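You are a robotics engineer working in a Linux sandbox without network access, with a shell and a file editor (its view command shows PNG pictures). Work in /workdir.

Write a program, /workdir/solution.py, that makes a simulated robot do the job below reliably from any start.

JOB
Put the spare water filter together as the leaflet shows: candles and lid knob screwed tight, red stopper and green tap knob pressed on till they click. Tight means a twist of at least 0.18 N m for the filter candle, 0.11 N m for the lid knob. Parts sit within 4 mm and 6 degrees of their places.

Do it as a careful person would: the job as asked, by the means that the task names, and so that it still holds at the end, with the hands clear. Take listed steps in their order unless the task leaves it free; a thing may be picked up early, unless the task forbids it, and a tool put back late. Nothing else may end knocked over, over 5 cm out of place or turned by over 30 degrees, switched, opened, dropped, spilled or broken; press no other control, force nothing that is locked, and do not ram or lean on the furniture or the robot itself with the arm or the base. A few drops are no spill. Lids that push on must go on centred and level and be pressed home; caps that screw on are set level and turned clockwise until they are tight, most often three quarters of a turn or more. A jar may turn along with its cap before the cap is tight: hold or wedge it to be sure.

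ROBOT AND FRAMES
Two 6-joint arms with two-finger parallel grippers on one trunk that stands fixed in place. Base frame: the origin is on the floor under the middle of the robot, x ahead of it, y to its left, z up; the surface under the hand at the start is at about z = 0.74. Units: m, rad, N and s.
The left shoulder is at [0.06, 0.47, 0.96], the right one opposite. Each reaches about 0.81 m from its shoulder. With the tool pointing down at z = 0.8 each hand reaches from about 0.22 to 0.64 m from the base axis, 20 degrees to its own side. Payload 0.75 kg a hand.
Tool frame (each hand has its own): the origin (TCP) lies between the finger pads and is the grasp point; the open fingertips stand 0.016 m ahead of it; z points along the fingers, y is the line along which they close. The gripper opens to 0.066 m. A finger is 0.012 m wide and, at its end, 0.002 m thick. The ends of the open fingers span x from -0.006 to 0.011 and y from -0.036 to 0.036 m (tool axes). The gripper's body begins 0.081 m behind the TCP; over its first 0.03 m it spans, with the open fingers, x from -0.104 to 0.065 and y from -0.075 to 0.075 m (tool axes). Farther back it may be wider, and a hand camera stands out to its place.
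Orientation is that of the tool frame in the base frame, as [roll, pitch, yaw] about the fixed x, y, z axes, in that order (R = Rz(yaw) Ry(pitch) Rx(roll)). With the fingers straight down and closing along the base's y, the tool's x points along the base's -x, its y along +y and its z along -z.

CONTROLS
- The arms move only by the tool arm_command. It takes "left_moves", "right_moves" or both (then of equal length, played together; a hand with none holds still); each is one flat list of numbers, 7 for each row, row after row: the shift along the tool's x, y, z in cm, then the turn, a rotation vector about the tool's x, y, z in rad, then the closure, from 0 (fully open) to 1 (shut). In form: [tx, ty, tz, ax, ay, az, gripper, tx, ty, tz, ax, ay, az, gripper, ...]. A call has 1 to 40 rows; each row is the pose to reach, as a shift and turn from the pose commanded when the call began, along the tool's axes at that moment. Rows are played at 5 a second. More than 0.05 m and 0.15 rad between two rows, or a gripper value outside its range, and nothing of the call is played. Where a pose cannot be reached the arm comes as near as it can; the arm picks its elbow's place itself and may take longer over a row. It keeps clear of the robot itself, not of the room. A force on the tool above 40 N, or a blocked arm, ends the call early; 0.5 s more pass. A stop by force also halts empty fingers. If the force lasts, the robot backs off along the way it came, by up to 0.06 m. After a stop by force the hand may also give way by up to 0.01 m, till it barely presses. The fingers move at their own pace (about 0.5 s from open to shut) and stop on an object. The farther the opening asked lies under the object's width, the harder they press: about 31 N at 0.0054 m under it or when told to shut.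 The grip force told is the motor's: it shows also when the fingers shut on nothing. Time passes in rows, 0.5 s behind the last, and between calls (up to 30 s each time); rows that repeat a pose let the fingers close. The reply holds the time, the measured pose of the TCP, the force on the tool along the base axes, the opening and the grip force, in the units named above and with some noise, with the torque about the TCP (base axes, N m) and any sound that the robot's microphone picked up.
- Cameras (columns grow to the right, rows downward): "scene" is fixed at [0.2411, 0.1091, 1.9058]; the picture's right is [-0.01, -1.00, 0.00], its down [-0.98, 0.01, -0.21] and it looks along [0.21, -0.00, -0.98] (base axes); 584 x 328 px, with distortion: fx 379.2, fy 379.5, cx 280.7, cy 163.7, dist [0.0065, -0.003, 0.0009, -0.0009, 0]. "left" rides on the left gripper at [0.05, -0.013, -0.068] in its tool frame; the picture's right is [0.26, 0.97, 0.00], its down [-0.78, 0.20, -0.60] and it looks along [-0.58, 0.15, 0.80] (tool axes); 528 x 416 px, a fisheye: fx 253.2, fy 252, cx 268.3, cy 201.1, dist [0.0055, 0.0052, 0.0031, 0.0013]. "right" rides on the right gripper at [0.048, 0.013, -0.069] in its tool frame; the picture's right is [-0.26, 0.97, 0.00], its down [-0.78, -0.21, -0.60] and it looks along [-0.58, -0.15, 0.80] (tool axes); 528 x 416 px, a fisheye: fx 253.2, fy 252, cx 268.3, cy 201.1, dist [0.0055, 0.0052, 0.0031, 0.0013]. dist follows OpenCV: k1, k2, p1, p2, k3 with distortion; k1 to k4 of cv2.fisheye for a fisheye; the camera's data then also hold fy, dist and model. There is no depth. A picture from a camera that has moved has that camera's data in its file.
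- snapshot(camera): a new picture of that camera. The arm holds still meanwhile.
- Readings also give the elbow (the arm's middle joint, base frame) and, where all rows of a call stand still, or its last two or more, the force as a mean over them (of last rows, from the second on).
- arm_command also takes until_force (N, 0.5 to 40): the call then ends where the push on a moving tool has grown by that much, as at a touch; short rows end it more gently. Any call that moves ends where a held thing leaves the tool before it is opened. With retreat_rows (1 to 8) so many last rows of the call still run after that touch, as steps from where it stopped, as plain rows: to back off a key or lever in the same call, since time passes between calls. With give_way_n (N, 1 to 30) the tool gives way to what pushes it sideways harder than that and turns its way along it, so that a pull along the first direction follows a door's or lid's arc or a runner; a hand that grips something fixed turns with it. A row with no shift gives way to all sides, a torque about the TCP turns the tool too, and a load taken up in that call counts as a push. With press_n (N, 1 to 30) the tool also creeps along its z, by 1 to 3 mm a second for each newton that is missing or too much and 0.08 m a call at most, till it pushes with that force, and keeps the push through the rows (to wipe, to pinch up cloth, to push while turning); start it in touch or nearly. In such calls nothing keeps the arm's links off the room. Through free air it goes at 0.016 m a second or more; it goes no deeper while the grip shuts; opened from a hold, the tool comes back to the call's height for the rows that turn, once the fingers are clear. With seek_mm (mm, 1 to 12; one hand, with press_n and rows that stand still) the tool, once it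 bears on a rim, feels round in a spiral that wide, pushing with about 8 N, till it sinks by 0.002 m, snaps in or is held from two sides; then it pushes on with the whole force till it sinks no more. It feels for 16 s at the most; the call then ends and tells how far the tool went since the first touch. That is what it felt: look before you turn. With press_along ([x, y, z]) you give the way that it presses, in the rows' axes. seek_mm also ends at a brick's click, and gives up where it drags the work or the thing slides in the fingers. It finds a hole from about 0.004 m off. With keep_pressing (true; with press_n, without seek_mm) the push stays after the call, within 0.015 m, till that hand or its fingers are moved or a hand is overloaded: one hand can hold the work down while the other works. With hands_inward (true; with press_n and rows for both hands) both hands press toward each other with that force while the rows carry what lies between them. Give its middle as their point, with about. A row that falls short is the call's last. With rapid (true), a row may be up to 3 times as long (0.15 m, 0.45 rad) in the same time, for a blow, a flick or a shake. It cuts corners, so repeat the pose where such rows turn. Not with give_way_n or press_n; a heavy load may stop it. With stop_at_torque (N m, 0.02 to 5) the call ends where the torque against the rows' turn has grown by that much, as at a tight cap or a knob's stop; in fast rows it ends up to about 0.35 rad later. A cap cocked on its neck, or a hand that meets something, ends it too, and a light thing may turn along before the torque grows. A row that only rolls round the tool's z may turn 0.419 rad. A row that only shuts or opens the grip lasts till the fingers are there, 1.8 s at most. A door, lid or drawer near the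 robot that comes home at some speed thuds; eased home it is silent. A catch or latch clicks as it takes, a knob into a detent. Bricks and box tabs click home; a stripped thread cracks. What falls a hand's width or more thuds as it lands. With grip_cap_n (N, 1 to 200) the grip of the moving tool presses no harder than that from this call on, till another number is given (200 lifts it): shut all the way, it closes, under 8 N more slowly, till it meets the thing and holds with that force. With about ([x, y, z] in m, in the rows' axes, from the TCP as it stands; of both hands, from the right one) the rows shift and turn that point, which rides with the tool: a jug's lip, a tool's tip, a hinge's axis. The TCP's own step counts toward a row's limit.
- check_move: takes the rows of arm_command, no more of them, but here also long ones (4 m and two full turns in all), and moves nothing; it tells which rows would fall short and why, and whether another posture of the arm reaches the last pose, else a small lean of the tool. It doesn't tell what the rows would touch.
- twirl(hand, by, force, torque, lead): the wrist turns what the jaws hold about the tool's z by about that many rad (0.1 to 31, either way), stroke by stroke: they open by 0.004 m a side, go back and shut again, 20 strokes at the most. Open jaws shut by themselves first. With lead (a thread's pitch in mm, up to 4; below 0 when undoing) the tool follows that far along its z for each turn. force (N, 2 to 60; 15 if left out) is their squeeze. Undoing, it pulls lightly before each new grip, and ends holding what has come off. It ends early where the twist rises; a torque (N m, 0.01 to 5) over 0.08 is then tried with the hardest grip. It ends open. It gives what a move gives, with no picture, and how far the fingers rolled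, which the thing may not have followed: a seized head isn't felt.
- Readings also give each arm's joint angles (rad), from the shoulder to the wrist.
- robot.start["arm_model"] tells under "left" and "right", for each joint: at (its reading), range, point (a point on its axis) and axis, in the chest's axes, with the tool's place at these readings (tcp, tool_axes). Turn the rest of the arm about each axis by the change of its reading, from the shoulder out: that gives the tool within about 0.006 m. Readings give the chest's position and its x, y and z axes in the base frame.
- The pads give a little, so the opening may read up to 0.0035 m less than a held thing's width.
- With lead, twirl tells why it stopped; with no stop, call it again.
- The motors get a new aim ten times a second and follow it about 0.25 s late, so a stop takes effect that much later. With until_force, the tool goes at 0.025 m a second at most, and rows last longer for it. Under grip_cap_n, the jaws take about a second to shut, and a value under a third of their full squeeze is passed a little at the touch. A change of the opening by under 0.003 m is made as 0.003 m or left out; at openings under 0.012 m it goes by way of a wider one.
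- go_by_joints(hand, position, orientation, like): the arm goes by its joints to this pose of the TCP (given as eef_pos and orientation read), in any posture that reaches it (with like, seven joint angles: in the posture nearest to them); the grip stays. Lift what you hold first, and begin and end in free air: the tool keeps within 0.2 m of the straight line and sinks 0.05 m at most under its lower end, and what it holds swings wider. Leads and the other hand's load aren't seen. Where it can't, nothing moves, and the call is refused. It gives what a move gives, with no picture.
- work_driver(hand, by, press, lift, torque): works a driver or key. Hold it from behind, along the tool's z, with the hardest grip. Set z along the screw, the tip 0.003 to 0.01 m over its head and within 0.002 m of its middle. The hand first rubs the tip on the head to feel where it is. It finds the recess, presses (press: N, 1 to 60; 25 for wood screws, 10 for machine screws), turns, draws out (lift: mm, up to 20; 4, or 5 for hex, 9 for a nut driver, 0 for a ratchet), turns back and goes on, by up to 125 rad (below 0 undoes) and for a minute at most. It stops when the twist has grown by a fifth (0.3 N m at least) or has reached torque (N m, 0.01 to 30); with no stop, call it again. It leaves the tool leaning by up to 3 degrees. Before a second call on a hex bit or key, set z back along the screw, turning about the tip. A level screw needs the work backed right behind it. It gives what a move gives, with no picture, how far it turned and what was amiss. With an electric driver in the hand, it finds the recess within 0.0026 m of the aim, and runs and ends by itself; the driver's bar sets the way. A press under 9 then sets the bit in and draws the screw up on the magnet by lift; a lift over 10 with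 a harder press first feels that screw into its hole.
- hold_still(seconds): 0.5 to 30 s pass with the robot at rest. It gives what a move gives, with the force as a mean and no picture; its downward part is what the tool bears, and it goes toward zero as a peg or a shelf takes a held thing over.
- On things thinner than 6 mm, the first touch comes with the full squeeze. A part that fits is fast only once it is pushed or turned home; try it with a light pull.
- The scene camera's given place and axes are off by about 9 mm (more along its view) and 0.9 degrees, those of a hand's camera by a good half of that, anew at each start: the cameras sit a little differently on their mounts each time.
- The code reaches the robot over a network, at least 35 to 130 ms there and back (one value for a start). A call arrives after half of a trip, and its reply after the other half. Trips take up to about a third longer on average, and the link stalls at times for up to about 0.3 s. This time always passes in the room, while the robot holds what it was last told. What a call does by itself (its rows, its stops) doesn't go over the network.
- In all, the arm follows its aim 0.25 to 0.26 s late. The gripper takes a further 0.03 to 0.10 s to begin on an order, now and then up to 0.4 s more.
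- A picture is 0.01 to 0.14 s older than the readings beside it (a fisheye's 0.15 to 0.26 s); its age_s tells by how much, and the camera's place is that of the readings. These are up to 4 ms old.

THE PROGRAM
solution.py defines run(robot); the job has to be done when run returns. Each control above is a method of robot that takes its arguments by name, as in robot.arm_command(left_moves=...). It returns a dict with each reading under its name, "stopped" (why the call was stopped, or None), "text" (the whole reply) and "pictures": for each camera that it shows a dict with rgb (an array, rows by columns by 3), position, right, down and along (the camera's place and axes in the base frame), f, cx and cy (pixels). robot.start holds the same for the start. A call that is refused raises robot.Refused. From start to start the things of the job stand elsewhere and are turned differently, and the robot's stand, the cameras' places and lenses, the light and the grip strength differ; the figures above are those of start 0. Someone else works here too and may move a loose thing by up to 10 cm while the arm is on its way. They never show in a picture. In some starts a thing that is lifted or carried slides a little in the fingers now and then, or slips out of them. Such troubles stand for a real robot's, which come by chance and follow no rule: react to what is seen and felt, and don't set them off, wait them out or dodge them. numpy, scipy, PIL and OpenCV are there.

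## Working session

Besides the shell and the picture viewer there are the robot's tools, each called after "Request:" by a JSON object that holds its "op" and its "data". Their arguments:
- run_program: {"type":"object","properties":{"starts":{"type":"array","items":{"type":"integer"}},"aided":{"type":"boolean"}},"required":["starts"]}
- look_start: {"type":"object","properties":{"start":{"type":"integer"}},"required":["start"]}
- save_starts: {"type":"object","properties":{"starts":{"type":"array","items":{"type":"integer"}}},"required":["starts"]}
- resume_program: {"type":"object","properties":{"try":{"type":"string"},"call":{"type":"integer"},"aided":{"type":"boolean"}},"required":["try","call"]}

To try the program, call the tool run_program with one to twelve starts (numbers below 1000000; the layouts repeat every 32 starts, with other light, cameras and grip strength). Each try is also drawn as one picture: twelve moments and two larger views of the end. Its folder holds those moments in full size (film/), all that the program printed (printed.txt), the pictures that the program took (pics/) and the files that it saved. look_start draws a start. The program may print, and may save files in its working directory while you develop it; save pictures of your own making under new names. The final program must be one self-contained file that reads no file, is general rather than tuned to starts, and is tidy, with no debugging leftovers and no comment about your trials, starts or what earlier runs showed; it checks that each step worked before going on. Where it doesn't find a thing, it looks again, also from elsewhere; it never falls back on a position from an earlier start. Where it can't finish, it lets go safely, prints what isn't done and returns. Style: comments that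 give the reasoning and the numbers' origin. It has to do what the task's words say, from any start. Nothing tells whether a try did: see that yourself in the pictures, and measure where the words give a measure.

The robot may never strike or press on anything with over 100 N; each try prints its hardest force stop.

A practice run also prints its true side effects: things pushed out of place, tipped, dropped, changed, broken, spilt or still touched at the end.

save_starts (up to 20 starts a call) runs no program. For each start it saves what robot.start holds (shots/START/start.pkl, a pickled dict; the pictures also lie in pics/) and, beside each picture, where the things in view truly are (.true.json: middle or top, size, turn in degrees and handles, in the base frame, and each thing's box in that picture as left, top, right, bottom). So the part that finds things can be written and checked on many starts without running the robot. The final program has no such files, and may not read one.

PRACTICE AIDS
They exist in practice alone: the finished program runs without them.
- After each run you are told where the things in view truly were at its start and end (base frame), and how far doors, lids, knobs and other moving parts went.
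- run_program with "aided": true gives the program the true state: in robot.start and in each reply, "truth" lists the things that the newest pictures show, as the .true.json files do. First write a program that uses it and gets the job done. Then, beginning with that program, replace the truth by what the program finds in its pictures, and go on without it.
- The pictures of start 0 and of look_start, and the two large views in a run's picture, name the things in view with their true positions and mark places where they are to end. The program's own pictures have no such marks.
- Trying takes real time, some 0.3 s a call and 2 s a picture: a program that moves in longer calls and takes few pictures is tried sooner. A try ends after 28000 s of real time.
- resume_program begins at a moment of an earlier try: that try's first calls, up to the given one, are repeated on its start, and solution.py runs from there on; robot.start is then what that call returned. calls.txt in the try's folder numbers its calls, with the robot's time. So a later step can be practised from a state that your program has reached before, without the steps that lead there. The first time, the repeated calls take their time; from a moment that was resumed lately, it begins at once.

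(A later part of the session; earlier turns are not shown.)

Request:
{"op": "run_program", "data": {"starts": [152,153,154,155,156,157,158,159,160,161,162,163], "aided": true}}

```text
start 152: the program ran to its end; ended at 2374 s after 1683 calls; force stops 0; side effects: none; picture: runs/037_start152/film.png
truly, at the start (base frame, m): filter crock middle [0.437, 0.06, 0.8], turned -80.0 degrees; mineral cartridge middle [0.621, 0.408, 0.778], turned 139.0 degrees; filter collar middle [0.57, 0.263, 0.75], turned -84.0 degrees; upper chamber middle [0.615, -0.184, 0.787], turned -167.0 degrees; filter lid middle [0.358, 0.263, 0.762], turned -95.0 degrees; candle seal middle [0.347, -0.148, 0.745], turned -149.0 degrees; candle seal middle [0.401, -0.465, 0.745], turned 21.0 degrees; tap knob middle [0.457, -0.213, 0.75], turned -144.0 degrees; blanking stopper middle [0.42, -0.485, 0.749], turned -86.0 degrees; lid knob middle [0.525, 0.432, 0.751], turned -135.0 degrees; filter candle middle [0.494, -0.398, 0.757], turned -43.0 degrees; filter candle middle [0.67, -0.354, 0.757], turned 16.0 degrees; candle holder middle [0.37, -0.285, 0.748], turned -90.0 degrees
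truly, at the end (base frame, m): filter crock middle [0.33, -0.09, 0.8], turned -82.0 degrees; filter collar middle [0.355, -0.088, 0.862], turned -83.0 degrees; upper chamber middle [0.355, -0.088, 0.909], turned -81.0 degrees; filter lid middle [0.355, -0.088, 0.972], turned 126.0 degrees; tap knob middle [0.237, -0.104, 0.806], turned -119.0 degrees; lid knob middle [0.355, -0.088, 0.994], turned -37.0 degrees; candle holder middle [0.36, -0.291, 0.748], turned -94.0 degrees

start 153: the program ran to its end; ended at 706 s after 485 calls; force stops 0; side effects: none; picture: runs/037_start153/film.png
truly, at the start (base frame, m): filter crock middle [0.51, 0.017, 0.8], turned 90.0 degrees; mineral cartridge middle [0.388, 0.452, 0.778], turned 77.0 degrees; filter collar middle [0.499, 0.206, 0.75], turned -96.0 degrees; upper chamber middle [0.491, -0.164, 0.787], turned 0.0 degrees; filter lid middle [0.29, 0.241, 0.762], turned -95.0 degrees; candle seal middle [0.454, -0.353, 0.745], turned -164.0 degrees; candle seal middle [0.592, -0.428, 0.745], turned -143.0 degrees; tap knob middle [0.357, -0.205, 0.75], turned 126.0 degrees; blanking stopper middle [0.545, -0.317, 0.749], turned -80.0 degrees; lid knob middle [0.519, 0.448, 0.751], turned -140.0 degrees; filter candle middle [0.628, -0.238, 0.757], turned -44.0 degrees; filter candle middle [0.285, 0.02, 0.757], turned -39.0 degrees; candle holder middle [0.32, -0.335, 0.748], turned -90.0 degrees
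truly, at the end (base frame, m): filter crock middle [0.464, 0.03, 0.8], turned 90.0 degrees; mineral cartridge middle [0.388, 0.452, 0.778], turned 77.0 degrees; filter collar middle [0.499, 0.206, 0.75], turned -96.0 degrees; upper chamber middle [0.491, -0.164, 0.787], turned 0.0 degrees; filter lid middle [0.29, 0.241, 0.762], turned -95.0 degrees; candle seal middle [0.454, -0.353, 0.745], turned -164.0 degrees; candle seal middle [0.592, -0.428, 0.745], turned -143.0 degrees; tap knob middle [0.357, -0.205, 0.75], turned 126.0 degrees; blanking stopper middle [0.545, -0.317, 0.749], turned -80.0 degrees; lid knob middle [0.519, 0.448, 0.751], turned -140.0 degrees; filter candle middle [0.628, -0.238, 0.757], turned -44.0 degrees; filter candle middle [0.285, 0.02, 0.757], turned -39.0 degrees; candle holder middle [0.32, -0.335, 0.748], turned -90.0 degrees

start 154: the program ran to its end; ended at 1076 s after 748 calls; force stops 0; side effects: none; picture: runs/037_start154/film.png
truly, at the start (base frame, m): filter crock middle [0.524, -0.052, 0.8], turned -107.0 degrees; mineral cartridge middle [0.345, 0.303, 0.778], turned -175.0 degrees; filter collar middle [0.55, 0.153, 0.75], turned -91.0 degrees; upper chamber middle [0.575, -0.254, 0.787], turned -89.0 degrees; filter lid middle [0.341, 0.169, 0.762], turned -95.0 degrees; candle seal middle [0.522, -0.52, 0.745], turned -104.0 degrees; candle seal middle [0.703, -0.367, 0.745], turned -164.0 degrees; tap knob middle [0.45, -0.245, 0.75], turned 167.0 degrees; blanking stopper middle [0.545, -0.455, 0.749], turned -129.0 degrees; lid knob middle [0.589, 0.363, 0.751], turned 110.0 degrees; filter candle middle [0.394, -0.535, 0.757], turned 12.0 degrees; filter candle middle [0.324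, -0.219, 0.757], turned -120.0 degrees; candle holder middle [0.37, -0.385, 0.748], turned -90.0 degrees
truly, at the end (base frame, m): filter crock middle [0.319, -0.078, 0.8], turned -109.0 degrees; mineral cartridge middle [0.344, -0.087, 0.8], turned -89.0 degrees; filter collar middle [0.344, -0.087, 0.862], turned -43.0 degrees; upper chamber middle [0.344, -0.086, 0.909], turned -111.0 degrees; filter lid middle [0.341, 0.169, 0.762], turned -95.0 degrees; candle seal middle [0.782, -0.307, 0.745], turned -156.0 degrees; tap knob middle [0.23, -0.048, 0.806], turned -11.0 degrees; blanking stopper middle [0.377, -0.099, 0.886], turned -155.0 degrees; lid knob middle [0.459, -0.303, 0.751], turned 113.0 degrees; filter candle middle [0.394, -0.535, 0.757], turned 12.0 degrees; filter candle middle [0.324, -0.219, 0.757], turned -120.0 degrees; candle holder middle [0.37, -0.386, 0.748], turned -90.0 degrees

start 155: the program ran to its end; ended at 3361 s after 2798 calls; force stops 0; side effects: wf candle0 is still touched; picture: runs/037_start155/film.png
truly, at the start (base frame, m): filter crock middle [0.488, -0.037, 0.8], turned -87.0 degrees; mineral cartridge middle [0.443, 0.358, 0.778], turned -137.0 degrees; filter collar middle [0.556, 0.173, 0.75], turned -89.0 degrees; upper chamber middle [0.625, -0.251, 0.787], turned -179.0 degrees; filter lid middle [0.356, 0.193, 0.762], turned -96.0 degrees; candle seal middle [0.475, -0.369, 0.745], turned 120.0 degrees; candle seal middle [0.452, -0.259, 0.745], turned -127.0 degrees; tap knob middle [0.394, -0.175, 0.75], turned 65.0 degrees; blanking stopper middle [0.298, -0.294, 0.749], turned -145.0 degrees; lid knob middle [0.631, 0.388, 0.751], turned 24.0 degrees; filter candle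 middle [0.542, -0.467, 0.757], turned -61.0 degrees; filter candle middle [0.584, -0.373, 0.757], turned 123.0 degrees; candle holder middle [0.37, -0.385, 0.748], turned -90.0 degrees
truly, at the end (base frame, m): filter crock middle [0.333, -0.067, 0.8], turned -88.0 degrees; filter collar middle [0.357, -0.066, 0.862], turned -33.0 degrees; upper chamber middle [0.356, -0.067, 0.909], turned -85.0 degrees; filter lid middle [0.356, 0.193, 0.762], turned -96.0 degrees; candle seal middle [0.341, -0.038, 0.87], turned 115.0 degrees; candle seal middle [0.347, -0.098, 0.87], turned 67.0 degrees; tap knob middle [0.239, -0.071, 0.806], turned 47.0 degrees; blanking stopper middle [0.392, -0.064, 0.886], turned -147.0 degrees; lid knob middle [0.509, -0.297, 0.751], turned 24.0 degrees; filter candle middle [0.341, -0.038, 0.908], turned 19.0 degrees; filter candle middle [0.584, -0.373, 0.757], turned 123.0 degrees; candle holder middle [0.365, -0.389, 0.748], turned -88.0 degrees

start 156: the program ran to its end; ended at 2272 s after 1634 calls; force stops 0; side effects: none; picture: runs/037_start156/film.png
truly, at the start (base frame, m): filter crock middle [0.461, -0.028, 0.8], turned -91.0 degrees; mineral cartridge middle [0.613, -0.01, 0.778], turned -13.0 degrees; filter collar middle [0.554, 0.182, 0.75], turned -84.0 degrees; upper chamber middle [0.581, -0.26, 0.787], turned 91.0 degrees; filter lid middle [0.351, 0.205, 0.762], turned -103.0 degrees; candle seal middle [0.63, -0.091, 0.745], turned -89.0 degrees; candle seal middle [0.339, -0.24, 0.745], turned -134.0 degrees; tap knob middle [0.457, -0.471, 0.75], turned -137.0 degrees; blanking stopper middle [0.311, -0.292, 0.749], turned 93.0 degrees; lid knob middle [0.59, 0.416,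 0.751], turned 77.0 degrees; filter candle middle [0.376, -0.167, 0.757], turned 103.0 degrees; filter candle middle [0.556, -0.416, 0.757], turned -131.0 degrees; candle holder middle [0.37, -0.385, 0.748], turned -90.0 degrees
truly, at the end (base frame, m): filter crock middle [0.323, -0.094, 0.8], turned -92.0 degrees; filter collar middle [0.349, -0.095, 0.862], turned -77.0 degrees; upper chamber middle [0.35, -0.095, 0.909], turned -91.0 degrees; filter lid middle [0.351, -0.094, 0.972], turned 123.0 degrees; tap knob middle [0.229, -0.091, 0.806], turned 3.0 degrees; lid knob middle [0.351, -0.094, 0.994], turned 176.0 degrees; candle holder middle [0.366, -0.386, 0.748], turned -91.0 degrees

start 157: the program ran to its end; ended at 1997 s after 1480 calls; force stops 0; side effects: none; picture: runs/037_start157/film.png
truly, at the start (base frame, m): filter crock middle [0.484, -0.102, 0.8], turned 179.0 degrees; mineral cartridge middle [0.603, 0.235, 0.778], turned -1.0 degrees; filter collar middle [0.555, 0.105, 0.75], turned -90.0 degrees; upper chamber middle [0.648, -0.353, 0.787], turned -22.0 degrees; filter lid middle [0.367, 0.157, 0.762], turned -83.0 degrees; candle seal middle [0.531, -0.498, 0.745], turned 103.0 degrees; candle seal middle [0.304, -0.443, 0.745], turned 120.0 degrees; tap knob middle [0.339, -0.228, 0.75], turned 142.0 degrees; blanking stopper middle [0.457, -0.457, 0.749], turned -174.0 degrees; lid knob middle [0.434, 0.372, 0.751], turned -92.0 degrees; filter candle middle [0.473, -0.614, 0.757], turned -66.0 degrees; filter candle middle [0.331, -0.142, 0.757], turned 172.0 degrees; candle holder middle [0.37, -0.435, 0.748], turned -90.0 degrees
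truly, at the end (base frame, m): filter crock middle [0.329, -0.045, 0.8], turned 174.0 degrees; filter collar middle [0.327, -0.071, 0.862], turned -138.0 degrees; upper chamber middle [0.327, -0.072, 0.909], turned 173.0 degrees; filter lid middle [0.327, -0.073, 0.972], turned -165.0 degrees; tap knob middle [0.339, 0.049, 0.806], turned 90.0 degrees; lid knob middle [0.327, -0.073, 0.994], turned 111.0 degrees; candle holder middle [0.362, -0.435, 0.748], turned -92.0 degrees

start 158: the program ran to its end; ended at 2049 s after 1503 calls; force stops 0; side effects: none; picture: runs/037_start158/film.png
truly, at the start (base frame, m): filter crock middle [0.436, -0.043, 0.8], turned 89.0 degrees; mineral cartridge middle [0.342, 0.32, 0.778], turned 73.0 degrees; filter collar middle [0.604, 0.149, 0.75], turned 1.0 degrees; upper chamber middle [0.553, -0.242, 0.787], turned -24.0 degrees; filter lid middle [0.4, 0.166, 0.762], turned -7.0 degrees; candle seal middle [0.576, -0.429, 0.745], turned 69.0 degrees; candle seal middle [0.455, -0.408, 0.745], turned -57.0 degrees; tap knob middle [0.282, -0.16, 0.75], turned 6.0 degrees; blanking stopper middle [0.311, -0.433, 0.749], turned -141.0 degrees; lid knob middle [0.54, 0.328, 0.751], turned 17.0 degrees; filter candle middle [0.389, -0.243, 0.757], turned 138.0 degrees; filter candle middle [0.685, -0.494, 0.757], turned 48.0 degrees; candle holder middle [0.376, -0.372, 0.748], turned -95.0 degrees
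truly, at the end (base frame, m): filter crock middle [0.345, -0.061, 0.8], turned 89.0 degrees; filter collar middle [0.319, -0.062, 0.862], turned -68.0 degrees; upper chamber middle [0.319, -0.062, 0.909], turned 88.0 degrees; filter lid middle [0.32, -0.062, 0.972], turned -122.0 degrees; tap knob middle [0.44, -0.062, 0.806], turned 53.0 degrees; lid knob middle [0.32, -0.062, 0.994], turned 151.0 degrees; candle holder middle [0.369, -0.372, 0.748], turned -96.0 degrees

start 159: the program ran to its end; ended at 1484 s after 1280 calls; force stops 0; side effects: none; picture: runs/037_start159/film.png
truly, at the start (base frame, m): filter crock middle [0.514, 0.048, 0.8], turned 85.0 degrees; mineral cartridge middle [0.485, 0.467, 0.778], turned -35.0 degrees; filter collar middle [0.55, 0.245, 0.75], turned 89.0 degrees; upper chamber middle [0.644, -0.153, 0.787], turned 78.0 degrees; filter lid middle [0.303, 0.192, 0.762], turned -91.0 degrees; candle seal middle [0.282, -0.154, 0.745], turned -85.0 degrees; candle seal middle [0.452, -0.498, 0.745], turned 18.0 degrees; tap knob middle [0.466, -0.195, 0.75], turned 138.0 degrees; blanking stopper middle [0.401, -0.13, 0.749], turned -145.0 degrees; lid knob middle [0.305, 0.316, 0.751], turned -9.0 degrees; filter candle middle [0.583, -0.379, 0.757], turned 132.0 degrees; filter candle middle [0.436, -0.365, 0.757], turned 53.0 degrees; candle holder middle [0.32, -0.335, 0.748], turned -90.0 degrees
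truly, at the end (base frame, m): filter crock middle [0.32, -0.049, 0.8], turned 85.0 degrees; filter collar middle [0.295, -0.047, 0.862], turned 44.0 degrees; upper chamber middle [0.296, -0.046, 0.909], turned 85.0 degrees; filter lid middle [0.303, 0.192, 0.762], turned -91.0 degrees; candle seal middle [0.283, -0.152, 0.745], turned -94.0 degrees; candle seal middle [0.452, -0.498, 0.745], turned 18.0 degrees; tap knob middle [0.414, -0.057, 0.806], turned 81.0 degrees; lid knob middle [0.496, -0.117, 0.751], turned -13.0 degrees; filter candle middle [0.583, -0.379, 0.757], turned 132.0 degrees; filter candle middle [0.436, -0.365, 0.757], turned 53.0 degrees; candle holder middle [0.318, -0.336, 0.748], turned -89.0 degrees

start 160: the program ran to its end; ended at 2066 s after 1516 calls; force stops 0; side effects: none; picture: runs/037_start160/film.png
truly, at the start (base frame, m): filter crock middle [0.597, 0.117, 0.8], turned -90.0 degrees; mineral cartridge middle [0.413, 0.462, 0.778], turned 112.0 degrees; filter collar middle [0.632, 0.316, 0.75], turned -88.0 degrees; upper chamber middle [0.69, -0.237, 0.787], turned -61.0 degrees; filter lid middle [0.421, 0.325, 0.762], turned -175.0 degrees; candle seal middle [0.508, -0.194, 0.745], turned 174.0 degrees; candle seal middle [0.376, 0.101, 0.745], turned 76.0 degrees; tap knob middle [0.345, -0.156, 0.75], turned 84.0 degrees; blanking stopper middle [0.491, -0.162, 0.749], turned 126.0 degrees; lid knob middle [0.629, 0.495, 0.751], turned -26.0 degrees; filter candle middle [0.424, -0.395, 0.757], turned -135.0 degrees; filter candle middle [0.391, -0.034, 0.757], turned 24.0 degrees; candle holder middle [0.42, -0.235, 0.748], turned -90.0 degrees
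truly, at the end (base frame, m): filter crock middle [0.347, -0.059, 0.8], turned -91.0 degrees; filter collar middle [0.372, -0.061, 0.862], turned -118.0 degrees; upper chamber middle [0.372, -0.062, 0.909], turned -91.0 degrees; filter lid middle [0.372, -0.063, 0.972], turned 79.0 degrees; tap knob middle [0.253, -0.057, 0.806], turned -62.0 degrees; lid knob middle [0.372, -0.063, 0.994], turned -174.0 degrees

start 161: the program ran to its end; ended at 2146 s after 1564 calls; force stops 0; side effects: none; picture: runs/037_start161/film.png
truly, at the start (base frame, m): filter crock middle [0.475, -0.047, 0.8], turned -89.0 degrees; mineral cartridge middle [0.629, 0.31, 0.778], turned 31.0 degrees; filter collar middle [0.575, 0.152, 0.75], turned -170.0 degrees; upper chamber middle [0.686, -0.229, 0.787], turned -175.0 degrees; filter lid middle [0.364, 0.162, 0.762], turned -73.0 degrees; candle seal middle [0.294, -0.321, 0.745], turned -63.0 degrees; candle seal middle [0.521, -0.294, 0.745], turned -76.0 degrees; tap knob middle [0.283, -0.483, 0.75], turned 15.0 degrees; blanking stopper middle [0.517, -0.26, 0.749], turned -100.0 degrees; lid knob middle [0.432, 0.333, 0.751], turned -160.0 degrees; filter candle middle [0.484, -0.543, 0.757], turned 83.0 degrees; filter candle middle [0.549, -0.407, 0.757], turned -83.0 degrees; candle holder middle [0.37, -0.385, 0.748], turned -90.0 degrees
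truly, at the end (base frame, m): filter crock middle [0.33, -0.091, 0.8], turned -89.0 degrees; filter collar middle [0.354, -0.091, 0.862], turned 179.0 degrees; upper chamber middle [0.354, -0.091, 0.909], turned -89.0 degrees; filter lid middle [0.355, -0.091, 0.972], turned 148.0 degrees; tap knob middle [0.235, -0.092, 0.806], turned 16.0 degrees; lid knob middle [0.355, -0.091, 0.994], turned -105.0 degrees; candle holder middle [0.363, -0.389, 0.748], turned -92.0 degrees

start 162: the program ran to its end; ended at 2304 s after 1591 calls; force stops 0; side effects: none; picture: runs/037_start162/film.png
truly, at the start (base frame, m): filter crock middle [0.544, -0.048, 0.8], turned -92.0 degrees; mineral cartridge middle [0.539, 0.393, 0.778], turned -93.0 degrees; filter collar middle [0.558, 0.202, 0.75], turned -85.0 degrees; upper chamber middle [0.604, -0.25, 0.787], turned -149.0 degrees; filter lid middle [0.349, 0.165, 0.762], turned -89.0 degrees; candle seal middle [0.382, -0.55, 0.745], turned 48.0 degrees; candle seal middle [0.345, -0.182, 0.745], turned -90.0 degrees; tap knob middle [0.28, -0.315, 0.75], turned -140.0 degrees; blanking stopper middle [0.635, -0.415, 0.749], turned 69.0 degrees; lid knob middle [0.395, 0.342, 0.751], turned 132.0 degrees; filter candle middle [0.505, -0.474, 0.757], turned 35.0 degrees; filter candle middle [0.316, -0.013, 0.757], turned 141.0 degrees; candle holder middle [0.37, -0.385, 0.748], turned -90.0 degrees
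truly, at the end (base frame, m): filter crock middle [0.325, -0.071, 0.8], turned -92.0 degrees; filter collar middle [0.349, -0.072, 0.862], turned -53.0 degrees; upper chamber middle [0.349, -0.072, 0.909], turned -89.0 degrees; filter lid middle [0.349, -0.073, 0.972], turned -21.0 degrees; tap knob middle [0.231, -0.068, 0.806], turned 4.0 degrees; lid knob middle [0.349, -0.073, 0.994], turned -19.0 degrees; candle holder middle [0.365, -0.386, 0.748], turned -93.0 degrees

start 163: the program ran to its end; ended at 795 s after 568 calls; force stops 0; side effects: none; picture: runs/037_start163/film.png
truly, at the start (base frame, m): filter crock middle [0.433, -0.043, 0.8], turned 86.0 degrees; mineral cartridge middle [0.353, 0.294, 0.778], turned 121.0 degrees; filter collar middle [0.498, 0.186, 0.75], turned -95.0 degrees; upper chamber middle [0.49, -0.25, 0.787], turned -90.0 degrees; filter lid middle [0.305, 0.137, 0.762], turned -92.0 degrees; candle seal middle [0.422, -0.502, 0.745], turned -89.0 degrees; candle seal middle [0.619, -0.276, 0.745], turned -97.0 degrees; tap knob middle [0.37, -0.178, 0.75], turned -56.0 degrees; lid knob middle [0.559, 0.394, 0.751], turned -118.0 degrees; filter candle middle [0.315, -0.209, 0.757], turned 11.0 degrees; filter candle middle [0.472, -0.397, 0.757], turned 135.0 degrees; candle holder middle [0.32, -0.385, 0.748], turned -90.0 degrees
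truly, at the end (base frame, m): filter crock middle [0.384, -0.069, 0.8], turned 89.0 degrees; mineral cartridge middle [0.353, 0.294, 0.778], turned 121.0 degrees; filter collar middle [0.498, 0.186, 0.75], turned -95.0 degrees; upper chamber middle [0.49, -0.25, 0.787], turned -90.0 degrees; filter lid middle [0.305, 0.137, 0.762], turned -92.0 degrees; candle seal middle [0.422, -0.502, 0.745], turned -89.0 degrees; candle seal middle [0.619, -0.276, 0.745], turned -97.0 degrees; tap knob middle [0.37, -0.178, 0.75], turned -56.0 degrees; lid knob middle [0.236, -0.26, 0.751], turned -159.0 degrees; filter candle middle [0.566, -0.443, 0.757], turned -130.0 degrees; filter candle middle [0.472, -0.397, 0.757], turned 135.0 degrees; candle holder middle [0.32, -0.385, 0.748], turned -90.0 degrees
```

```bash
cd /workdir; for s in 152 153 154 155 156 157 158 159 160 161 162 163; do echo "== $s"; grep -E "MISHAP|FAILED|MOVED|DONE|GAVE UP|GIVE UP|find_again|^Trouble|^[A-Za-z]*Error|solution\.[A-Z]|Trouble:" runs/037_start$s/log.txt | cut -c1-200 | head -40; done
```

```text
== 152
[137] MISHAP the crock is not where it was; trying again
[180]  find_again crock 0.2 0.5 -1.2 yaw -0.1
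[1683] DONE
== 153
[66]    MOVED filter crock [0.51  0.017 0.8  ] [0.457 0.03  0.8  ] hands [0.59 0.17]
[83] MISHAP the hand met something on its way to the candle; trying again
[110]  find_again candle 1.6 2.0 0.2 tilt 92/91
[125] MISHAP the hand met something on its way to the candle; trying again
[153]  find_again candle 1.4 2.0 0.2 tilt 92/91
[170] MISHAP the hand met something on its way to the candle; trying again
[201]  find_again candle 1.8 1.9 0.2 tilt 92/91
[275] MISHAP the hand met something on its way to the candle; trying again
[303]  find_again candle 1.6 2.0 0.2 tilt 92/91
[320] MISHAP the hand met something on its way to the candle; trying again
[349]  find_again candle 1.2 2.4 0.2 tilt 92/91
[368] MISHAP the hand met something on its way to the candle; trying again
[397]  find_again candle 1.3 2.0 0.2 tilt 92/91
[412] MISHAP the hand met something on its way to the candle; trying again
[439]  find_again candle 1.6 2.0 0.2 tilt 92/91
[455] MISHAP the hand met something on its way to the candle; trying again
[455] FAILED Traceback (most recent call last):
<run_path>.Trouble: it went wrong too often
[484]  find_again candle 1.5 2.0 0.3 tilt 92/91
[485] GAVE UP
== 154
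[334] MISHAP the collar slipped out of the fingers; trying again
[361]  find_again collar -4.6 1.5 -0.0
[707] MISHAP the seal is not where it was; trying again
[743]  find_again seal 0.3 2.4 0.2
[743] FAILED Traceback (most recent call last):
<run_path>.Trouble: no way was found to take the seal where it has to go
[748] GAVE UP
== 155
[70] MISHAP the lid knob is not where it was; trying again
[99]  find_again lid knob 4.5 -0.4 -0.4
[973] MISHAP the seal does not go in; trying again
[1267] MISHAP the seal does not go in; trying again
[1579] MISHAP the seal does not go in; trying again
[1993] MISHAP the seal does not go in; trying again
[2519] MISHAP the candle does not find its thread; trying again
[2593] MISHAP the candle does not find its thread; trying again
[2798] FAILED Traceback (most recent call last):
RuntimeError: dev time limit
RuntimeError: dev time limit
[2798] GIVE UP FAILED Traceback (most recent call last):
RuntimeError: dev time limit
RuntimeError: dev time limit
    try: job.give_up(); log('GAVE UP')
RuntimeError: dev time limit
== 156
[292] MISHAP the cartridge is not where it was; trying again
[316]  find_again cartridge -0.8 0.7 -0.1
[1634] DONE
== 157
[1480] DONE
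== 158
[1503] DONE
== 159
[504] MISHAP the cartridge does not go in; trying again
[1004] MISHAP the fingers did not close on the seal; trying again
[1016]  find_again seal -0.1 0.2 0.0
[1036] MISHAP the fingers did not close on the seal; trying again
[1048]  find_again seal -0.9 -0.2 0.0
[1064] MISHAP the fingers did not close on the seal; trying again
[1076]  find_again seal -0.2 0.3 0.0
[1149] MISHAP the fingers did not close on the seal; trying again
[1164]  find_again seal 0.1 -0.2 0.0
[1180] MISHAP the fingers did not close on the seal; trying again
[1191]  find_again seal 0.0 -0.7 0.0
[1207] MISHAP the fingers did not close on the seal; trying again
[1220]  find_again seal 0.4 -0.2 0.0
[1236] MISHAP the fingers did not close on the seal; trying again
[1248]  find_again seal -0.6 -0.1 0.0
[1266] MISHAP the fingers did not close on the seal; trying again
[1266] FAILED Traceback (most recent call last):
<run_path>.Trouble: it went wrong too often
[1279]  find_again seal 0.0 -0.8 0.0
[1280] GAVE UP
== 160
[1516] DONE
== 161
[105] MISHAP the crock is not where it was; trying again
[149]  find_again crock -1.1 0.8 -0.9 yaw 0.5
[1564] DONE
== 162
[139]    MOVED filter lid [0.349 0.165 0.762] [0.373 0.234 0.762] hands [0.45 0.21]
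[1284] MISHAP the lid is not where it was; trying again
[1309]  find_again lid 0.9 2.1 -0.2
[1591] DONE
== 163
[207]    MOVED filter crock [ 0.319 -0.069  0.8  ] [ 0.382 -0.076  0.8  ] hands [0.66 0.14]
[219] MISHAP the hand met something on its way to the tap knob; trying again
[244]  find_again tap knob 0.5 -0.4 -0.5
[259] MISHAP the hand met something on its way to the tap knob; trying again
[285]  find_again tap knob 0.3 -0.4 -0.5
[299] MISHAP the hand met something on its way to the tap knob; trying again
[326]  find_again tap knob 0.4 -0.3 -0.5
[386] MISHAP the hand met something on its way to the tap knob; trying again
[414]  find_again tap knob 0.5 -0.3 -0.5
[426] MISHAP the hand met something on its way to the tap knob; trying again
[451]  find_again tap knob 0.2 -0.4 -0.5
[464] MISHAP the hand met something on its way to the tap knob; trying again
[490]  find_again tap knob 0.1 -0.5 -0.5
[503] MISHAP the hand met something on its way to the tap knob; trying again
[528]  find_again tap knob 0.1 -0.2 -0.5
[540] MISHAP the hand met something on its way to the tap knob; trying again
[540] FAILED Traceback (most recent call last):
<run_path>.Trouble: it went wrong too often
[567]  find_again tap knob 0.3 -0.4 -0.5
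[568] GAVE UP
```

```bash
cd /workdir && sed -n 1,75p runs/037_start153/log.txt | cut -c1-220; echo; grep -n "" runs/037_start163/log.txt | sed -n 25,75p | cut -c1-220
```

```text
[0] STEP find the parts
[64] STACK [484.  17.] 90.0 t0 
[64] GAUGE [ 0.0042 -0.0047  0.    ]
[64] CHECKPOINT 0 t=106 real=242 in calls=160 cpu=27 mem=275
[64] STEP place the crock
[64]  next_move candle right lean 2 cost 4.0 from [0.291 0.017] -> None [ 0.424 -0.435  0.758]
[66]    MOVED filter crock [0.51  0.017 0.8  ] [0.457 0.03  0.8  ] hands [0.59 0.17]
[73]   saw candle 1.5 1.3 -0.9 tilt 92/91 score 0.76 n 128 moved 1.3/1.5
[78]    >> arm_command {'until_force': 15} stopped in row 1 (right hand): 
[83]  lower 17.3 F 8
[83] MISHAP the hand met something on its way to the candle; trying again
[110]   saw candle 1.3 1.8 -1.6 tilt 94/91 score 0.84 n 224 moved 1.9/2.4
[110]  find_again candle 1.6 2.0 0.2 tilt 92/91
[110]  next_move candle right lean 2 cost 4.0 from [0.291 0.017] -> None [ 0.424 -0.435  0.758]
[117]   saw candle 1.6 1.3 -1.1 tilt 92/91 score 0.77 n 125 moved 1.5/0.6
[122]    >> arm_command {'until_force': 15} stopped in row 1 (right hand): 
[125]  lower 18.4 F 8
[125] MISHAP the hand met something on its way to the candle; trying again
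[153]   saw candle 1.1 1.8 -1.2 tilt 93/91 score 0.83 n 219 moved 1.5/1.9
[153]  find_again candle 1.4 2.0 0.2 tilt 92/91
[153]  next_move candle right lean 2 cost 4.0 from [0.291 0.017] -> None [ 0.424 -0.435  0.758]
[160]   saw candle 1.4 1.2 -0.8 tilt 92/91 score 0.76 n 129 moved 1.3/0.7
[165]    >> arm_command {'until_force': 15} stopped in row 1 (right hand): 
[170]  lower 18.1 F 10
[170] MISHAP the hand met something on its way to the candle; trying again
[201]   saw candle 1.6 1.7 -1.5 tilt 94/91 score 0.85 n 220 moved 1.7/2.2
[201]  find_again candle 1.8 1.9 0.2 tilt 92/91
[260]  next_move candle right lean 1 cost 3.9 from [0.291 0.016] -> None [ 0.424 -0.435  0.758]
[266]   saw candle 1.6 1.4 -0.9 tilt 92/91 score 0.77 n 128 moved 1.3/4.7
[271]    >> arm_command {'until_force': 15} stopped in row 1 (right hand): 
[275]  lower 19.3 F 8
[275] MISHAP the hand met something on its way to the candle; trying again
[303]   saw candle 1.4 1.8 -1.6 tilt 93/91 score 0.85 n 225 moved 1.9/1.9
[303]  find_again candle 1.6 2.0 0.2 tilt 92/91
[303]  next_move candle right lean 2 cost 4.0 from [0.291 0.017] -> None [ 0.424 -0.435  0.758]
[312]   saw candle 1.6 1.3 -1.2 tilt 92/91 score 0.76 n 127 moved 1.5/0.7
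[317]    >> arm_command {'until_force': 15} stopped in row 1 (right hand): 
[320]  lower 19.7 F 11
[320] MISHAP the hand met something on its way to the candle; trying again
[349]   saw candle 1.0 2.2 -1.2 tilt 94/91 score 0.77 n 223 moved 1.4/2.7
[349]  find_again candle 1.2 2.4 0.2 tilt 92/91
[349]  next_move candle right lean 2 cost 4.0 from [0.29  0.018] -> None [ 0.424 -0.435  0.758]
[359]   saw candle 1.4 1.5 -1.2 tilt 92/91 score 0.74 n 126 moved 1.6/0.7
[364]    >> arm_command {'until_force': 15} stopped in row 1 (right hand): 
[368]  lower 19.6 F 6
[368] MISHAP the hand met something on its way to the candle; trying again
[397]   saw candle 1.1 1.7 -1.1 tilt 93/91 score 0.83 n 216 moved 1.4/1.5
[397]  find_again candle 1.3 2.0 0.2 tilt 92/91
[397]  next_move candle right lean 2 cost 4.0 from [0.291 0.017] -> None [ 0.424 -0.435  0.758]
[405]   saw candle 1.5 1.5 -1.3 tilt 92/91 score 0.77 n 126 moved 1.6/0.7
[410]    >> arm_command {'until_force': 15} stopped in row 2 (right hand): 
[412]  lower 21.0 F 6
[412] MISHAP the hand met something on its way to the candle; trying again
[439]   saw candle 1.3 1.7 -1.8 tilt 94/91 score 0.80 n 220 moved 2.0/2.6
[439]  find_again candle 1.6 2.0 0.2 tilt 92/91
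[439]  next_move candle right lean 2 cost 4.0 from [0.291 0.017] -> None [ 0.424 -0.435  0.758]
[448]   saw candle 1.5 1.4 -1.2 tilt 92/91 score 0.79 n 124 moved 1.5/0.7
[453]    >> arm_command {'until_force': 15} stopped in row 1 (right hand): 
[455]  lower 20.6 F 6
[455] MISHAP the hand met something on its way to the candle; trying again
[455] FAILED Traceback (most recent call last):
  File "solution.py", line 2600, in whole
    log('STEP', name); job.persist(step); log(stack(job)); checkpoint(job, k)
                       ~~~~~~~~~~~^^^^^^
  File "solution.py", line 2356, in persist
    raise Trouble("it went wrong too often")
<run_path>.Trouble: it went wrong too often

[484]   saw candle 1.2 1.8 -1.0 tilt 94/91 score 0.83 n 219 moved 1.3/2.3
[484]  find_again candle 1.5 2.0 0.3 tilt 92/91
[485] GAVE UP

25:[150]   saw lid knob -2.5 -1.9 -1.8 score 0.80 n 38 moved 2.6/0.1
26:[153]  lower -0.6 F 1
27:[155]  close lid knob w 30.3 relax moved [-0.2 -0.5  0.1] close moved [0.6 1.8 0.5] F 2
28:[155]  grasp lid knob width 30.3 tool miss [-0.8 -1.1  0. ]
29:[158]   saw held lid knob -2.5 -0.7 -2.7 tilt 0/1 score 0.44 n 45 moved 1.5/0.1
30:[163]   saw held lid knob 1.7 -1.4 2.4 score 0.79 n 44 moved 5.3/0.1
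31:[163]   slide accepted lid knob 1.7 -1.4 2.4
32:[167]  lower 5.4 F 16 held lid knob 2.6 -0.4 2.0 tilt 0/1 | 
33:[170]  let_go lid knob 1.6 -1.2 -0.3 
34:[170]  drag_leg right [-0.109  -0.0248  0.    ]
35:[177]   saw crock -0.5 -0.2 0.5 yaw 0.2 score 0.88 n 152 moved 0.7/0.3
36:[182]  lower -1.5 F 0
37:[184]  close crock w 6.8 relax moved [-0.1 -0.3 -0.1] close moved [0.7 0.7 0.1] F 3
38:[184]  grasp crock width 6.8 tool miss [ 0.4 -0.2 -1.5]
39:[195]  haul crock -0.1 1.0 0.4 yaw 2.2
40:[204]   saw crock -0.3 -1.2 0.1 yaw 0.8 score 0.89 n 246 moved 2.3/1.4
41:[204] STACK [293. -66.] 84.0 t0 
42:[204] CHECKPOINT 1 t=322 real=496 in calls=407 cpu=35 mem=381
43:[204] STEP press the tap knob on
44:[204]  next_move tap knob right pinch lean 10 cost 2.4 from [ 0.372 -0.177] -> None [ 0.3  -0.24  0.74]
45:[207]    MOVED filter crock [ 0.319 -0.069  0.8  ] [ 0.382 -0.076  0.8  ] hands [0.66 0.14]
46:[210]   saw tap knob: no truth score 0.64 n 41 moved 0.7/0.1
47:[215]    >> arm_command {'until_force': 15} stopped in row 2 (right hand): 
48:[219]  lower 14.4 F 10
49:[219] MISHAP the hand met something on its way to the tap knob; trying again
50:[244]   saw tap knob 0.1 -0.2 -0.4 tilt 5/0 score 0.81 n 74 moved 0.4/4.8
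51:[244]  find_again tap knob 0.5 -0.4 -0.5
52:[244]  next_move tap knob right pinch lean 10 cost 2.4 from [ 0.373 -0.177] -> None [ 0.46 -0.12  0.74]
53:[250]   saw tap knob 0.0 -0.8 -1.5 score 0.66 n 41 moved 1.2/0.2
54:[255]    >> arm_command {'until_force': 15} stopped in row 2 (right hand): 
55:[259]  lower 15.0 F 12
56:[259] MISHAP the hand met something on its way to the tap knob; trying again
57:[285]   saw tap knob 0.1 -0.4 0.4 tilt 3/0 score 0.84 n 75 moved 0.9/2.9
58:[285]  find_again tap knob 0.3 -0.4 -0.5
59:[285]  next_move tap knob right pinch lean 10 cost 2.4 from [ 0.373 -0.177] -> None [ 0.3  -0.24  0.74]
60:[291]   saw tap knob 0.4 -0.7 -1.5 score 0.66 n 41 moved 1.1/0.2
61:[295]    >> arm_command {'until_force': 15} stopped in row 1 (right hand): 
62:[299]  lower 15.4 F 11
63:[299] MISHAP the hand met something on its way to the tap knob; trying again
64:[326]   saw tap knob 0.4 -0.2 -0.5 tilt 4/0 score 0.82 n 75 moved 0.1/3.7
65:[326]  find_again tap knob 0.4 -0.3 -0.5
66:[374]  next_move tap knob right pinch lean 10 cost 2.4 from [ 0.372 -0.176] -> None [ 0.3  -0.24  0.74]
67:[380]   saw tap knob -0.1 -0.4 -0.8 score 0.65 n 41 moved 0.5/0.2
68:[382]    >> arm_command {'until_force': 15} stopped in row 1 (right hand): 
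69:[386]  lower 14.6 F 12
70:[386] MISHAP the hand met something on its way to the tap knob; trying again
71:[414]   saw tap knob 0.6 -0.3 -0.1 tilt 3/0 score 0.82 n 75 moved 0.4/3.0
72:[414]  find_again tap knob 0.5 -0.3 -0.5
73:[414]  next_move tap knob right pinch lean 10 cost 2.4 from [ 0.373 -0.177] -> None [ 0.3  -0.24  0.74]
74:[420]   saw tap knob 0.3 -0.8 -1.6 score 0.68 n 41 moved 1.2/0.2
75:[422]    >> arm_command {'until_force': 15} stopped in row 1 (right hand): 
```

```bash
cd /workdir && awk -F'[][]' '$2>=660' runs/037_start154/log.txt | cut -c1-240 | head -60; echo; awk -F'[][]' '$2>=940 && $2<=1070' runs/037_start159/log.txt | cut -c1-240 | head -60
```

```text
[662]   saw seal 0.9 -0.1 1.5 score 0.58 n 68 moved 1.9/0.2
[667]  lower -0.4 F 1
[669]  close seal w 8.9 relax moved [ 0.1  0.3 -0.1] close moved [ 1.1 -0.1 -0.3] F 0
[669]  grasp seal width 8.9 tool miss [ 1.8  0.2 -0.8]
[672]   saw held seal 1.1 -0.9 0.6 tilt 0/2 score 0.88 n 52 moved 4.0/0.2
[680]   saw held seal -2.4 -0.8 -0.2 tilt 1/1 score 0.50 n 51 moved 0.3/0.4
[680]   saw upper chamber -2.5 -1.4 1.1 yaw 0.7 score 0.69 n 139 moved 0.8/0.1
[687]  lower 8.8 F 8 held seal -2.3 -0.2 -0.5 tilt 0/1 | seal in upper chamber: -28.6 -12.0 13.0 tilt 1 yaw -60/-111
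[690]  let_go seal -2.1 -0.9 0.7 seal in upper chamber: -29.5 -12.4 8.0 tilt 0 yaw -81/-111
[699]   saw upper chamber -2.7 -1.1 0.9 yaw 0.3 score 0.86 n 337 moved 0.4/0.4
[699]   saw seal -2.5 -1.1 0.7 score 0.35 n 92 moved 0.6/0.0
[699] STACK [344. -86.] -109.0 t0 | cartridge 0 1 60 | collar 0 1 122 | chamber -1 0 169 y-2 | seal -31 -11 130 | knob 1 -120 66 | stopper 1 36 146
[699] CHECKPOINT 8 t=970 real=1574 in calls=1478 cpu=59 mem=423
[699] STEP put the second seal on
[699]  next_move seal right lean 20 cost 8.6 from [ 0.707 -0.362] -> None [ 0.6  -0.36  0.74]
[707]   saw seal -77.0 -58.7 0.1 score -0.15 n 73 moved 0.0/0.0
[707] MISHAP the seal is not where it was; trying again
[743]   saw seal 0.0 2.2 1.1 tilt 2/0 score 0.60 n 138 moved 0.9/2.3
[743]  find_again seal 0.3 2.4 0.2
[743] FAILED Traceback (most recent call last):
    or self.make_room(thing, thing.T, [hold] + PINCHES.get(thing.kind, [])))
[748] GAVE UP

[947]  lower -1.3 F 1
[949]  close stopper w 12.3 relax moved [-0.4 -0.2  0.2] close moved [ 0.2 -0.   0.1] F 1
[949]  grasp stopper width 12.3 tool miss [-0.5 -1.2 -1.1]
[952]   saw held stopper -0.8 -0.5 -0.9 tilt 1/1 score 0.67 n 30 moved 0.8/0.2
[958]   saw held stopper 0.1 0.1 0.2 tilt 0/1 score 0.61 n 35 moved 1.7/0.1
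[958]   slide accepted stopper 0.1 0.1 0.2 tilt 0/1
[958]   saw upper chamber -0.7 0.3 0.8 yaw -0.2 score 0.88 n 82 moved 0.6/0.1
[975]  lower 6.2 F 7 held stopper -0.0 -0.3 -0.3 tilt 1/2 | stopper in upper chamber: 0.8 36.2 26.0 tilt 2 yaw 9/85
[981]    >> arm_command {} heard: snap
[981]  press F 20
[984]  let_go stopper -0.5 0.6 0.6 stopper in upper chamber: -0.1 36.1 24.0 tilt 0 yaw 9/85
[984] STACK [294. -47.] 85.0 t0 | cartridge -0 0 60 | collar -0 -1 122 | chamber 1 -2 169 y0 | knob 0 -120 66 | stopper 1 34 146
[984] CHECKPOINT 7 t=1125 real=2133 in calls=2044 cpu=55 mem=429
[984] STEP put the first seal on
[984]  next_move seal right pinch lean 30 cost 4.1 from [ 0.288 -0.155] -> None [ 0.42 -0.22  0.74]
[991]   saw seal 0.0 0.9 0.9 score 0.50 n 67 moved 1.1/0.1
[1001]  lower -0.7 F 4
[1004]  close seal w 48.0 relax moved [ 0.   0.1 -0. ] close moved [0.8 1.1 0.9] F 1
[1004] MISHAP the fingers did not close on the seal; trying again
[1016]   saw seal 0.3 -0.2 4.6 tilt 3/0 score 0.52 n 48 moved 4.7/2.9
[1016]  find_again seal -0.1 0.2 0.0
[1016]  next_move seal right pinch lean 30 cost 4.1 from [ 0.288 -0.155] -> None [ 0.42 -0.22  0.74]
[1022]   saw seal -0.1 0.8 0.9 score 0.52 n 67 moved 1.0/0.1
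[1033]  lower -0.4 F 6
[1036]  close seal w 48.0 relax moved [-0.1 -0.   0.1] close moved [1.  0.4 0.2] F -0
[1036] MISHAP the fingers did not close on the seal; trying again
[1048]   saw seal -0.5 -0.6 6.8 score 0.50 n 49 moved 6.8/1.4
[1048]  find_again seal -0.9 -0.2 0.0
[1048]  next_move seal right pinch lean 30 cost 4.1 from [ 0.287 -0.156] -> None [ 0.42 -0.22  0.74]
[1054]   saw seal -0.7 0.8 0.8 score 0.48 n 67 moved 1.3/0.1
[1061]  lower -0.1 F 2
[1064]  close seal w 48.0 relax moved [ 0.3 -0.1 -0. ] close moved [0.1 1.1 0.5] F 1
[1064] MISHAP the fingers did not close on the seal; trying again
```

```bash
cd /workdir && awk -F'[][]' '$2>=700 && $2<=1300' runs/037_start155/log.txt | grep -v ">> arm_command" | cut -c1-240 | head -90
```

```text
[706]   saw seal -0.9 -0.9 0.6 score 0.66 n 66 moved 0.7/0.2
[712]  lower -0.4 F 1
[714]  close seal w 9.1 relax moved [-0.2  0.2 -0.4] close moved [0.5 0.8 0.4] F 0
[714]  grasp seal width 9.1 tool miss [-1.4 -0.4 -0.4]
[717]   saw held seal -3.1 0.3 2.8 score 0.77 n 50 moved 1.8/0.1
[722]   saw held seal -1.6 -0.5 4.8 tilt 1/1 score 0.44 n 50 moved 2.8/0.4
[722]   saw upper chamber 0.5 1.2 1.3 yaw -0.2 score 0.82 n 147 moved 2.4/0.3
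[732]  lower 10.6 F 10 held seal -0.7 0.7 1.3 tilt 0/1 | seal in upper chamber: -30.8 -10.9 13.0 tilt 1 yaw 179/-86
[746]  lower 11.7 F 6 held seal -1.3 0.2 1.4 tilt 1/2 | seal in upper chamber: -31.6 -6.8 14.0 tilt 2 yaw 178/-86
[763]  lower 11.5 F 5 held seal -1.4 0.8 1.2 tilt 0/2 | seal in upper chamber: -32.6 -7.7 14.0 tilt 2 yaw 178/-86
[775]  lower 10.8 F 6 held seal -1.2 0.2 1.5 tilt 1/2 | seal in upper chamber: -31.8 -10.8 13.0 tilt 2 yaw 179/-86
[791]  lower 10.8 F 8 held seal -1.1 1.0 1.5 tilt 0/2 | seal in upper chamber: -30.8 -10.9 13.0 tilt 2 yaw 178/-86
[807]  lower 10.7 F 8 held seal -0.7 0.7 2.4 tilt 1/2 | seal in upper chamber: -29.8 -10.9 12.0 tilt 2 yaw 179/-86
[822]  lower 10.8 F 8 held seal -1.5 0.9 1.5 tilt 1/1 | seal in upper chamber: -29.8 -9.9 13.0 tilt 1 yaw 179/-86
[837]  lower 11.6 F 8 held seal -1.7 0.9 1.3 tilt 0/2 | seal in upper chamber: -30.5 -5.9 14.0 tilt 2 yaw 178/-86
[852]  lower 11.7 F 8 held seal -1.5 0.6 1.4 tilt 0/2 | seal in upper chamber: -32.5 -6.7 14.0 tilt 2 yaw 178/-86
[864]  lower 12.0 F 8 held seal -0.5 0.2 1.7 tilt 0/2 | seal in upper chamber: -34.8 -9.6 14.0 tilt 2 yaw 178/-86
[878]  lower 11.9 F 8 held seal -1.2 0.8 1.6 tilt 1/2 | seal in upper chamber: -33.8 -9.7 14.0 tilt 2 yaw 178/-86
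[887]  lower 10.8 F 6 held seal -1.2 0.3 1.5 tilt 0/2 | seal in upper chamber: -31.9 -11.8 13.0 tilt 2 yaw 178/-86
[908]  lower 10.7 F 7 held seal -0.7 0.2 1.4 tilt 1/3 | seal in upper chamber: -31.0 -12.9 13.0 tilt 3 yaw 178/-86
[924]  lower 10.6 F 9 held seal -1.5 0.8 2.3 tilt 1/2 | seal in upper chamber: -28.9 -12.0 12.0 tilt 2 yaw 178/-86
[940]  lower 12.1 F 8 held seal -0.8 0.4 1.8 tilt 1/1 | seal in upper chamber: -27.8 -10.1 14.0 tilt 1 yaw 177/-86
[957]  lower 11.9 F 7 held seal -0.9 0.8 1.6 tilt 1/1 | seal in upper chamber: -27.7 -9.1 14.0 tilt 1 yaw 178/-86
[971]  lower 11.8 F 6 held seal -0.8 0.7 1.5 tilt 0/2 | seal in upper chamber: -30.6 -6.9 14.0 tilt 2 yaw 177/-86
[973] MISHAP the seal does not go in; trying again
[977]   saw held seal -1.6 -0.1 5.2 tilt 1/2 score 0.22 n 50 moved 2.8/0.1
[983]   saw held seal 0.0 -0.4 5.0 tilt 0/1 score 0.59 n 51 moved 2.7/0.3
[988]  lower 5.5 F 8 held seal -1.0 0.6 2.5 tilt 0/1 | 
[991]  let_go seal -0.5 1.2 0.0 
[991]  next_move seal right lean 0 cost 2.7 from [ 0.443 -0.262] -> upper chamber [ 0.339 -0.036  0.866]
[1003]   saw upper chamber -1.2 1.5 1.7 yaw 0.0 score 0.75 n 305 moved 1.9/0.2
[1010]   saw seal 0.3 -0.8 0.6 score 0.64 n 67 moved 0.7/0.2
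[1017]  lower -0.6 F 1
[1019]  close seal w 8.6 relax moved [-0.4 -0.2  0.1] close moved [-0.1  0.2  0. ] F 0
[1019]  grasp seal width 8.6 tool miss [-1.5 -0.3 -0.5]
[1022]   saw held seal -2.5 -0.0 2.5 tilt 0/1 score 0.77 n 50 moved 1.6/0.1
[1027]   saw held seal -1.9 -0.3 4.6 score 0.50 n 51 moved 2.5/0.4
[1027]   saw upper chamber 0.4 1.8 1.3 yaw 0.0 score 0.79 n 148 moved 1.8/0.0
[1035]  lower 10.6 F 9 held seal -1.4 0.2 2.3 tilt 0/1 | seal in upper chamber: -30.8 -9.9 12.0 tilt 1 yaw -68/-86
[1047]  lower 12.2 F 5 held seal -1.1 0.0 1.9 | seal in upper chamber: -30.7 -8.9 14.0 tilt 0 yaw -68/-86
[1063]  lower 11.2 F 9 held seal -0.8 0.1 1.9 tilt 0/2 | seal in upper chamber: -31.8 -9.8 13.0 tilt 2 yaw -68/-86
[1078]  lower 10.7 F 8 held seal -0.8 0.4 2.4 tilt 1/3 | seal in upper chamber: -31.8 -10.8 12.0 tilt 3 yaw -68/-86
[1090]  lower 10.4 F 7 held seal -1.2 0.2 2.1 tilt 1/3 | seal in upper chamber: -30.8 -10.9 12.0 tilt 3 yaw -69/-86
[1104]  lower 10.8 F 6 held seal -1.3 0.1 2.5 tilt 0/2 | seal in upper chamber: -29.8 -10.9 12.0 tilt 2 yaw -69/-86
[1113]  lower 12.1 F 8 held seal -1.6 1.0 1.8 tilt 1/3 | seal in upper chamber: -27.6 -7.1 14.0 tilt 3 yaw -70/-86
[1129]  lower 12.0 F 7 held seal -0.8 0.8 1.8 tilt 1/3 | seal in upper chamber: -30.6 -6.9 14.0 tilt 3 yaw -69/-86
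[1141]  lower 12.1 F 5 held seal -1.1 0.8 1.8 tilt 1/2 | seal in upper chamber: -31.6 -7.8 14.0 tilt 2 yaw -69/-86
[1157]  lower 12.2 F 7 held seal -1.2 0.6 1.9 tilt 1/2 | seal in upper chamber: -32.7 -8.7 14.0 tilt 2 yaw -69/-86
[1168]  lower 12.2 F 6 held seal -1.1 1.0 2.0 tilt 1/1 | seal in upper chamber: -32.8 -10.7 14.0 tilt 1 yaw -69/-86
[1185]  lower 12.1 F 7 held seal -1.5 0.4 1.9 tilt 1/3 | seal in upper chamber: -32.9 -11.7 14.0 tilt 3 yaw -69/-86
[1198]  lower 10.8 F 6 held seal -1.3 0.3 2.5 tilt 0/2 | seal in upper chamber: -30.9 -11.9 12.0 tilt 2 yaw -70/-86
[1213]  lower 10.6 F 7 held seal -1.1 1.1 2.4 tilt 1/1 | seal in upper chamber: -28.9 -12.0 12.0 tilt 1 yaw -70/-86
[1232]  lower 10.5 F 7 held seal -1.4 0.3 2.2 tilt 1/2 | seal in upper chamber: -29.8 -10.9 12.0 tilt 2 yaw -70/-86
[1250]  lower 10.4 F 8 held seal -1.3 0.8 2.1 tilt 0/2 | seal in upper chamber: -29.9 -9.4 12.0 tilt 2 yaw -70/-85
[1265]  lower 12.0 F 7 held seal -1.4 0.9 1.7 tilt 1/3 | seal in upper chamber: -29.8 -7.4 14.0 tilt 3 yaw -70/-85
[1267] MISHAP the seal does not go in; trying again
[1271]   saw held seal -1.4 -0.8 5.3 tilt 1/3 score 0.22 n 51 moved 2.7/0.1
[1276]   saw held seal -0.9 0.3 5.1 tilt 0/2 score 0.69 n 51 moved 2.5/0.1
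[1281]  lower 5.9 F 7 held seal 0.7 0.6 2.9 tilt 0/2 | 
[1284]  let_go seal 0.5 0.4 0.0 
[1284]  next_move seal right lean 0 cost 3.8 from [0.28  0.062] -> upper chamber [ 0.338 -0.037  0.866]
[1294]   saw upper chamber 1.3 -0.7 0.2 yaw -0.6 score 0.90 n 366 moved 3.7/0.4
```

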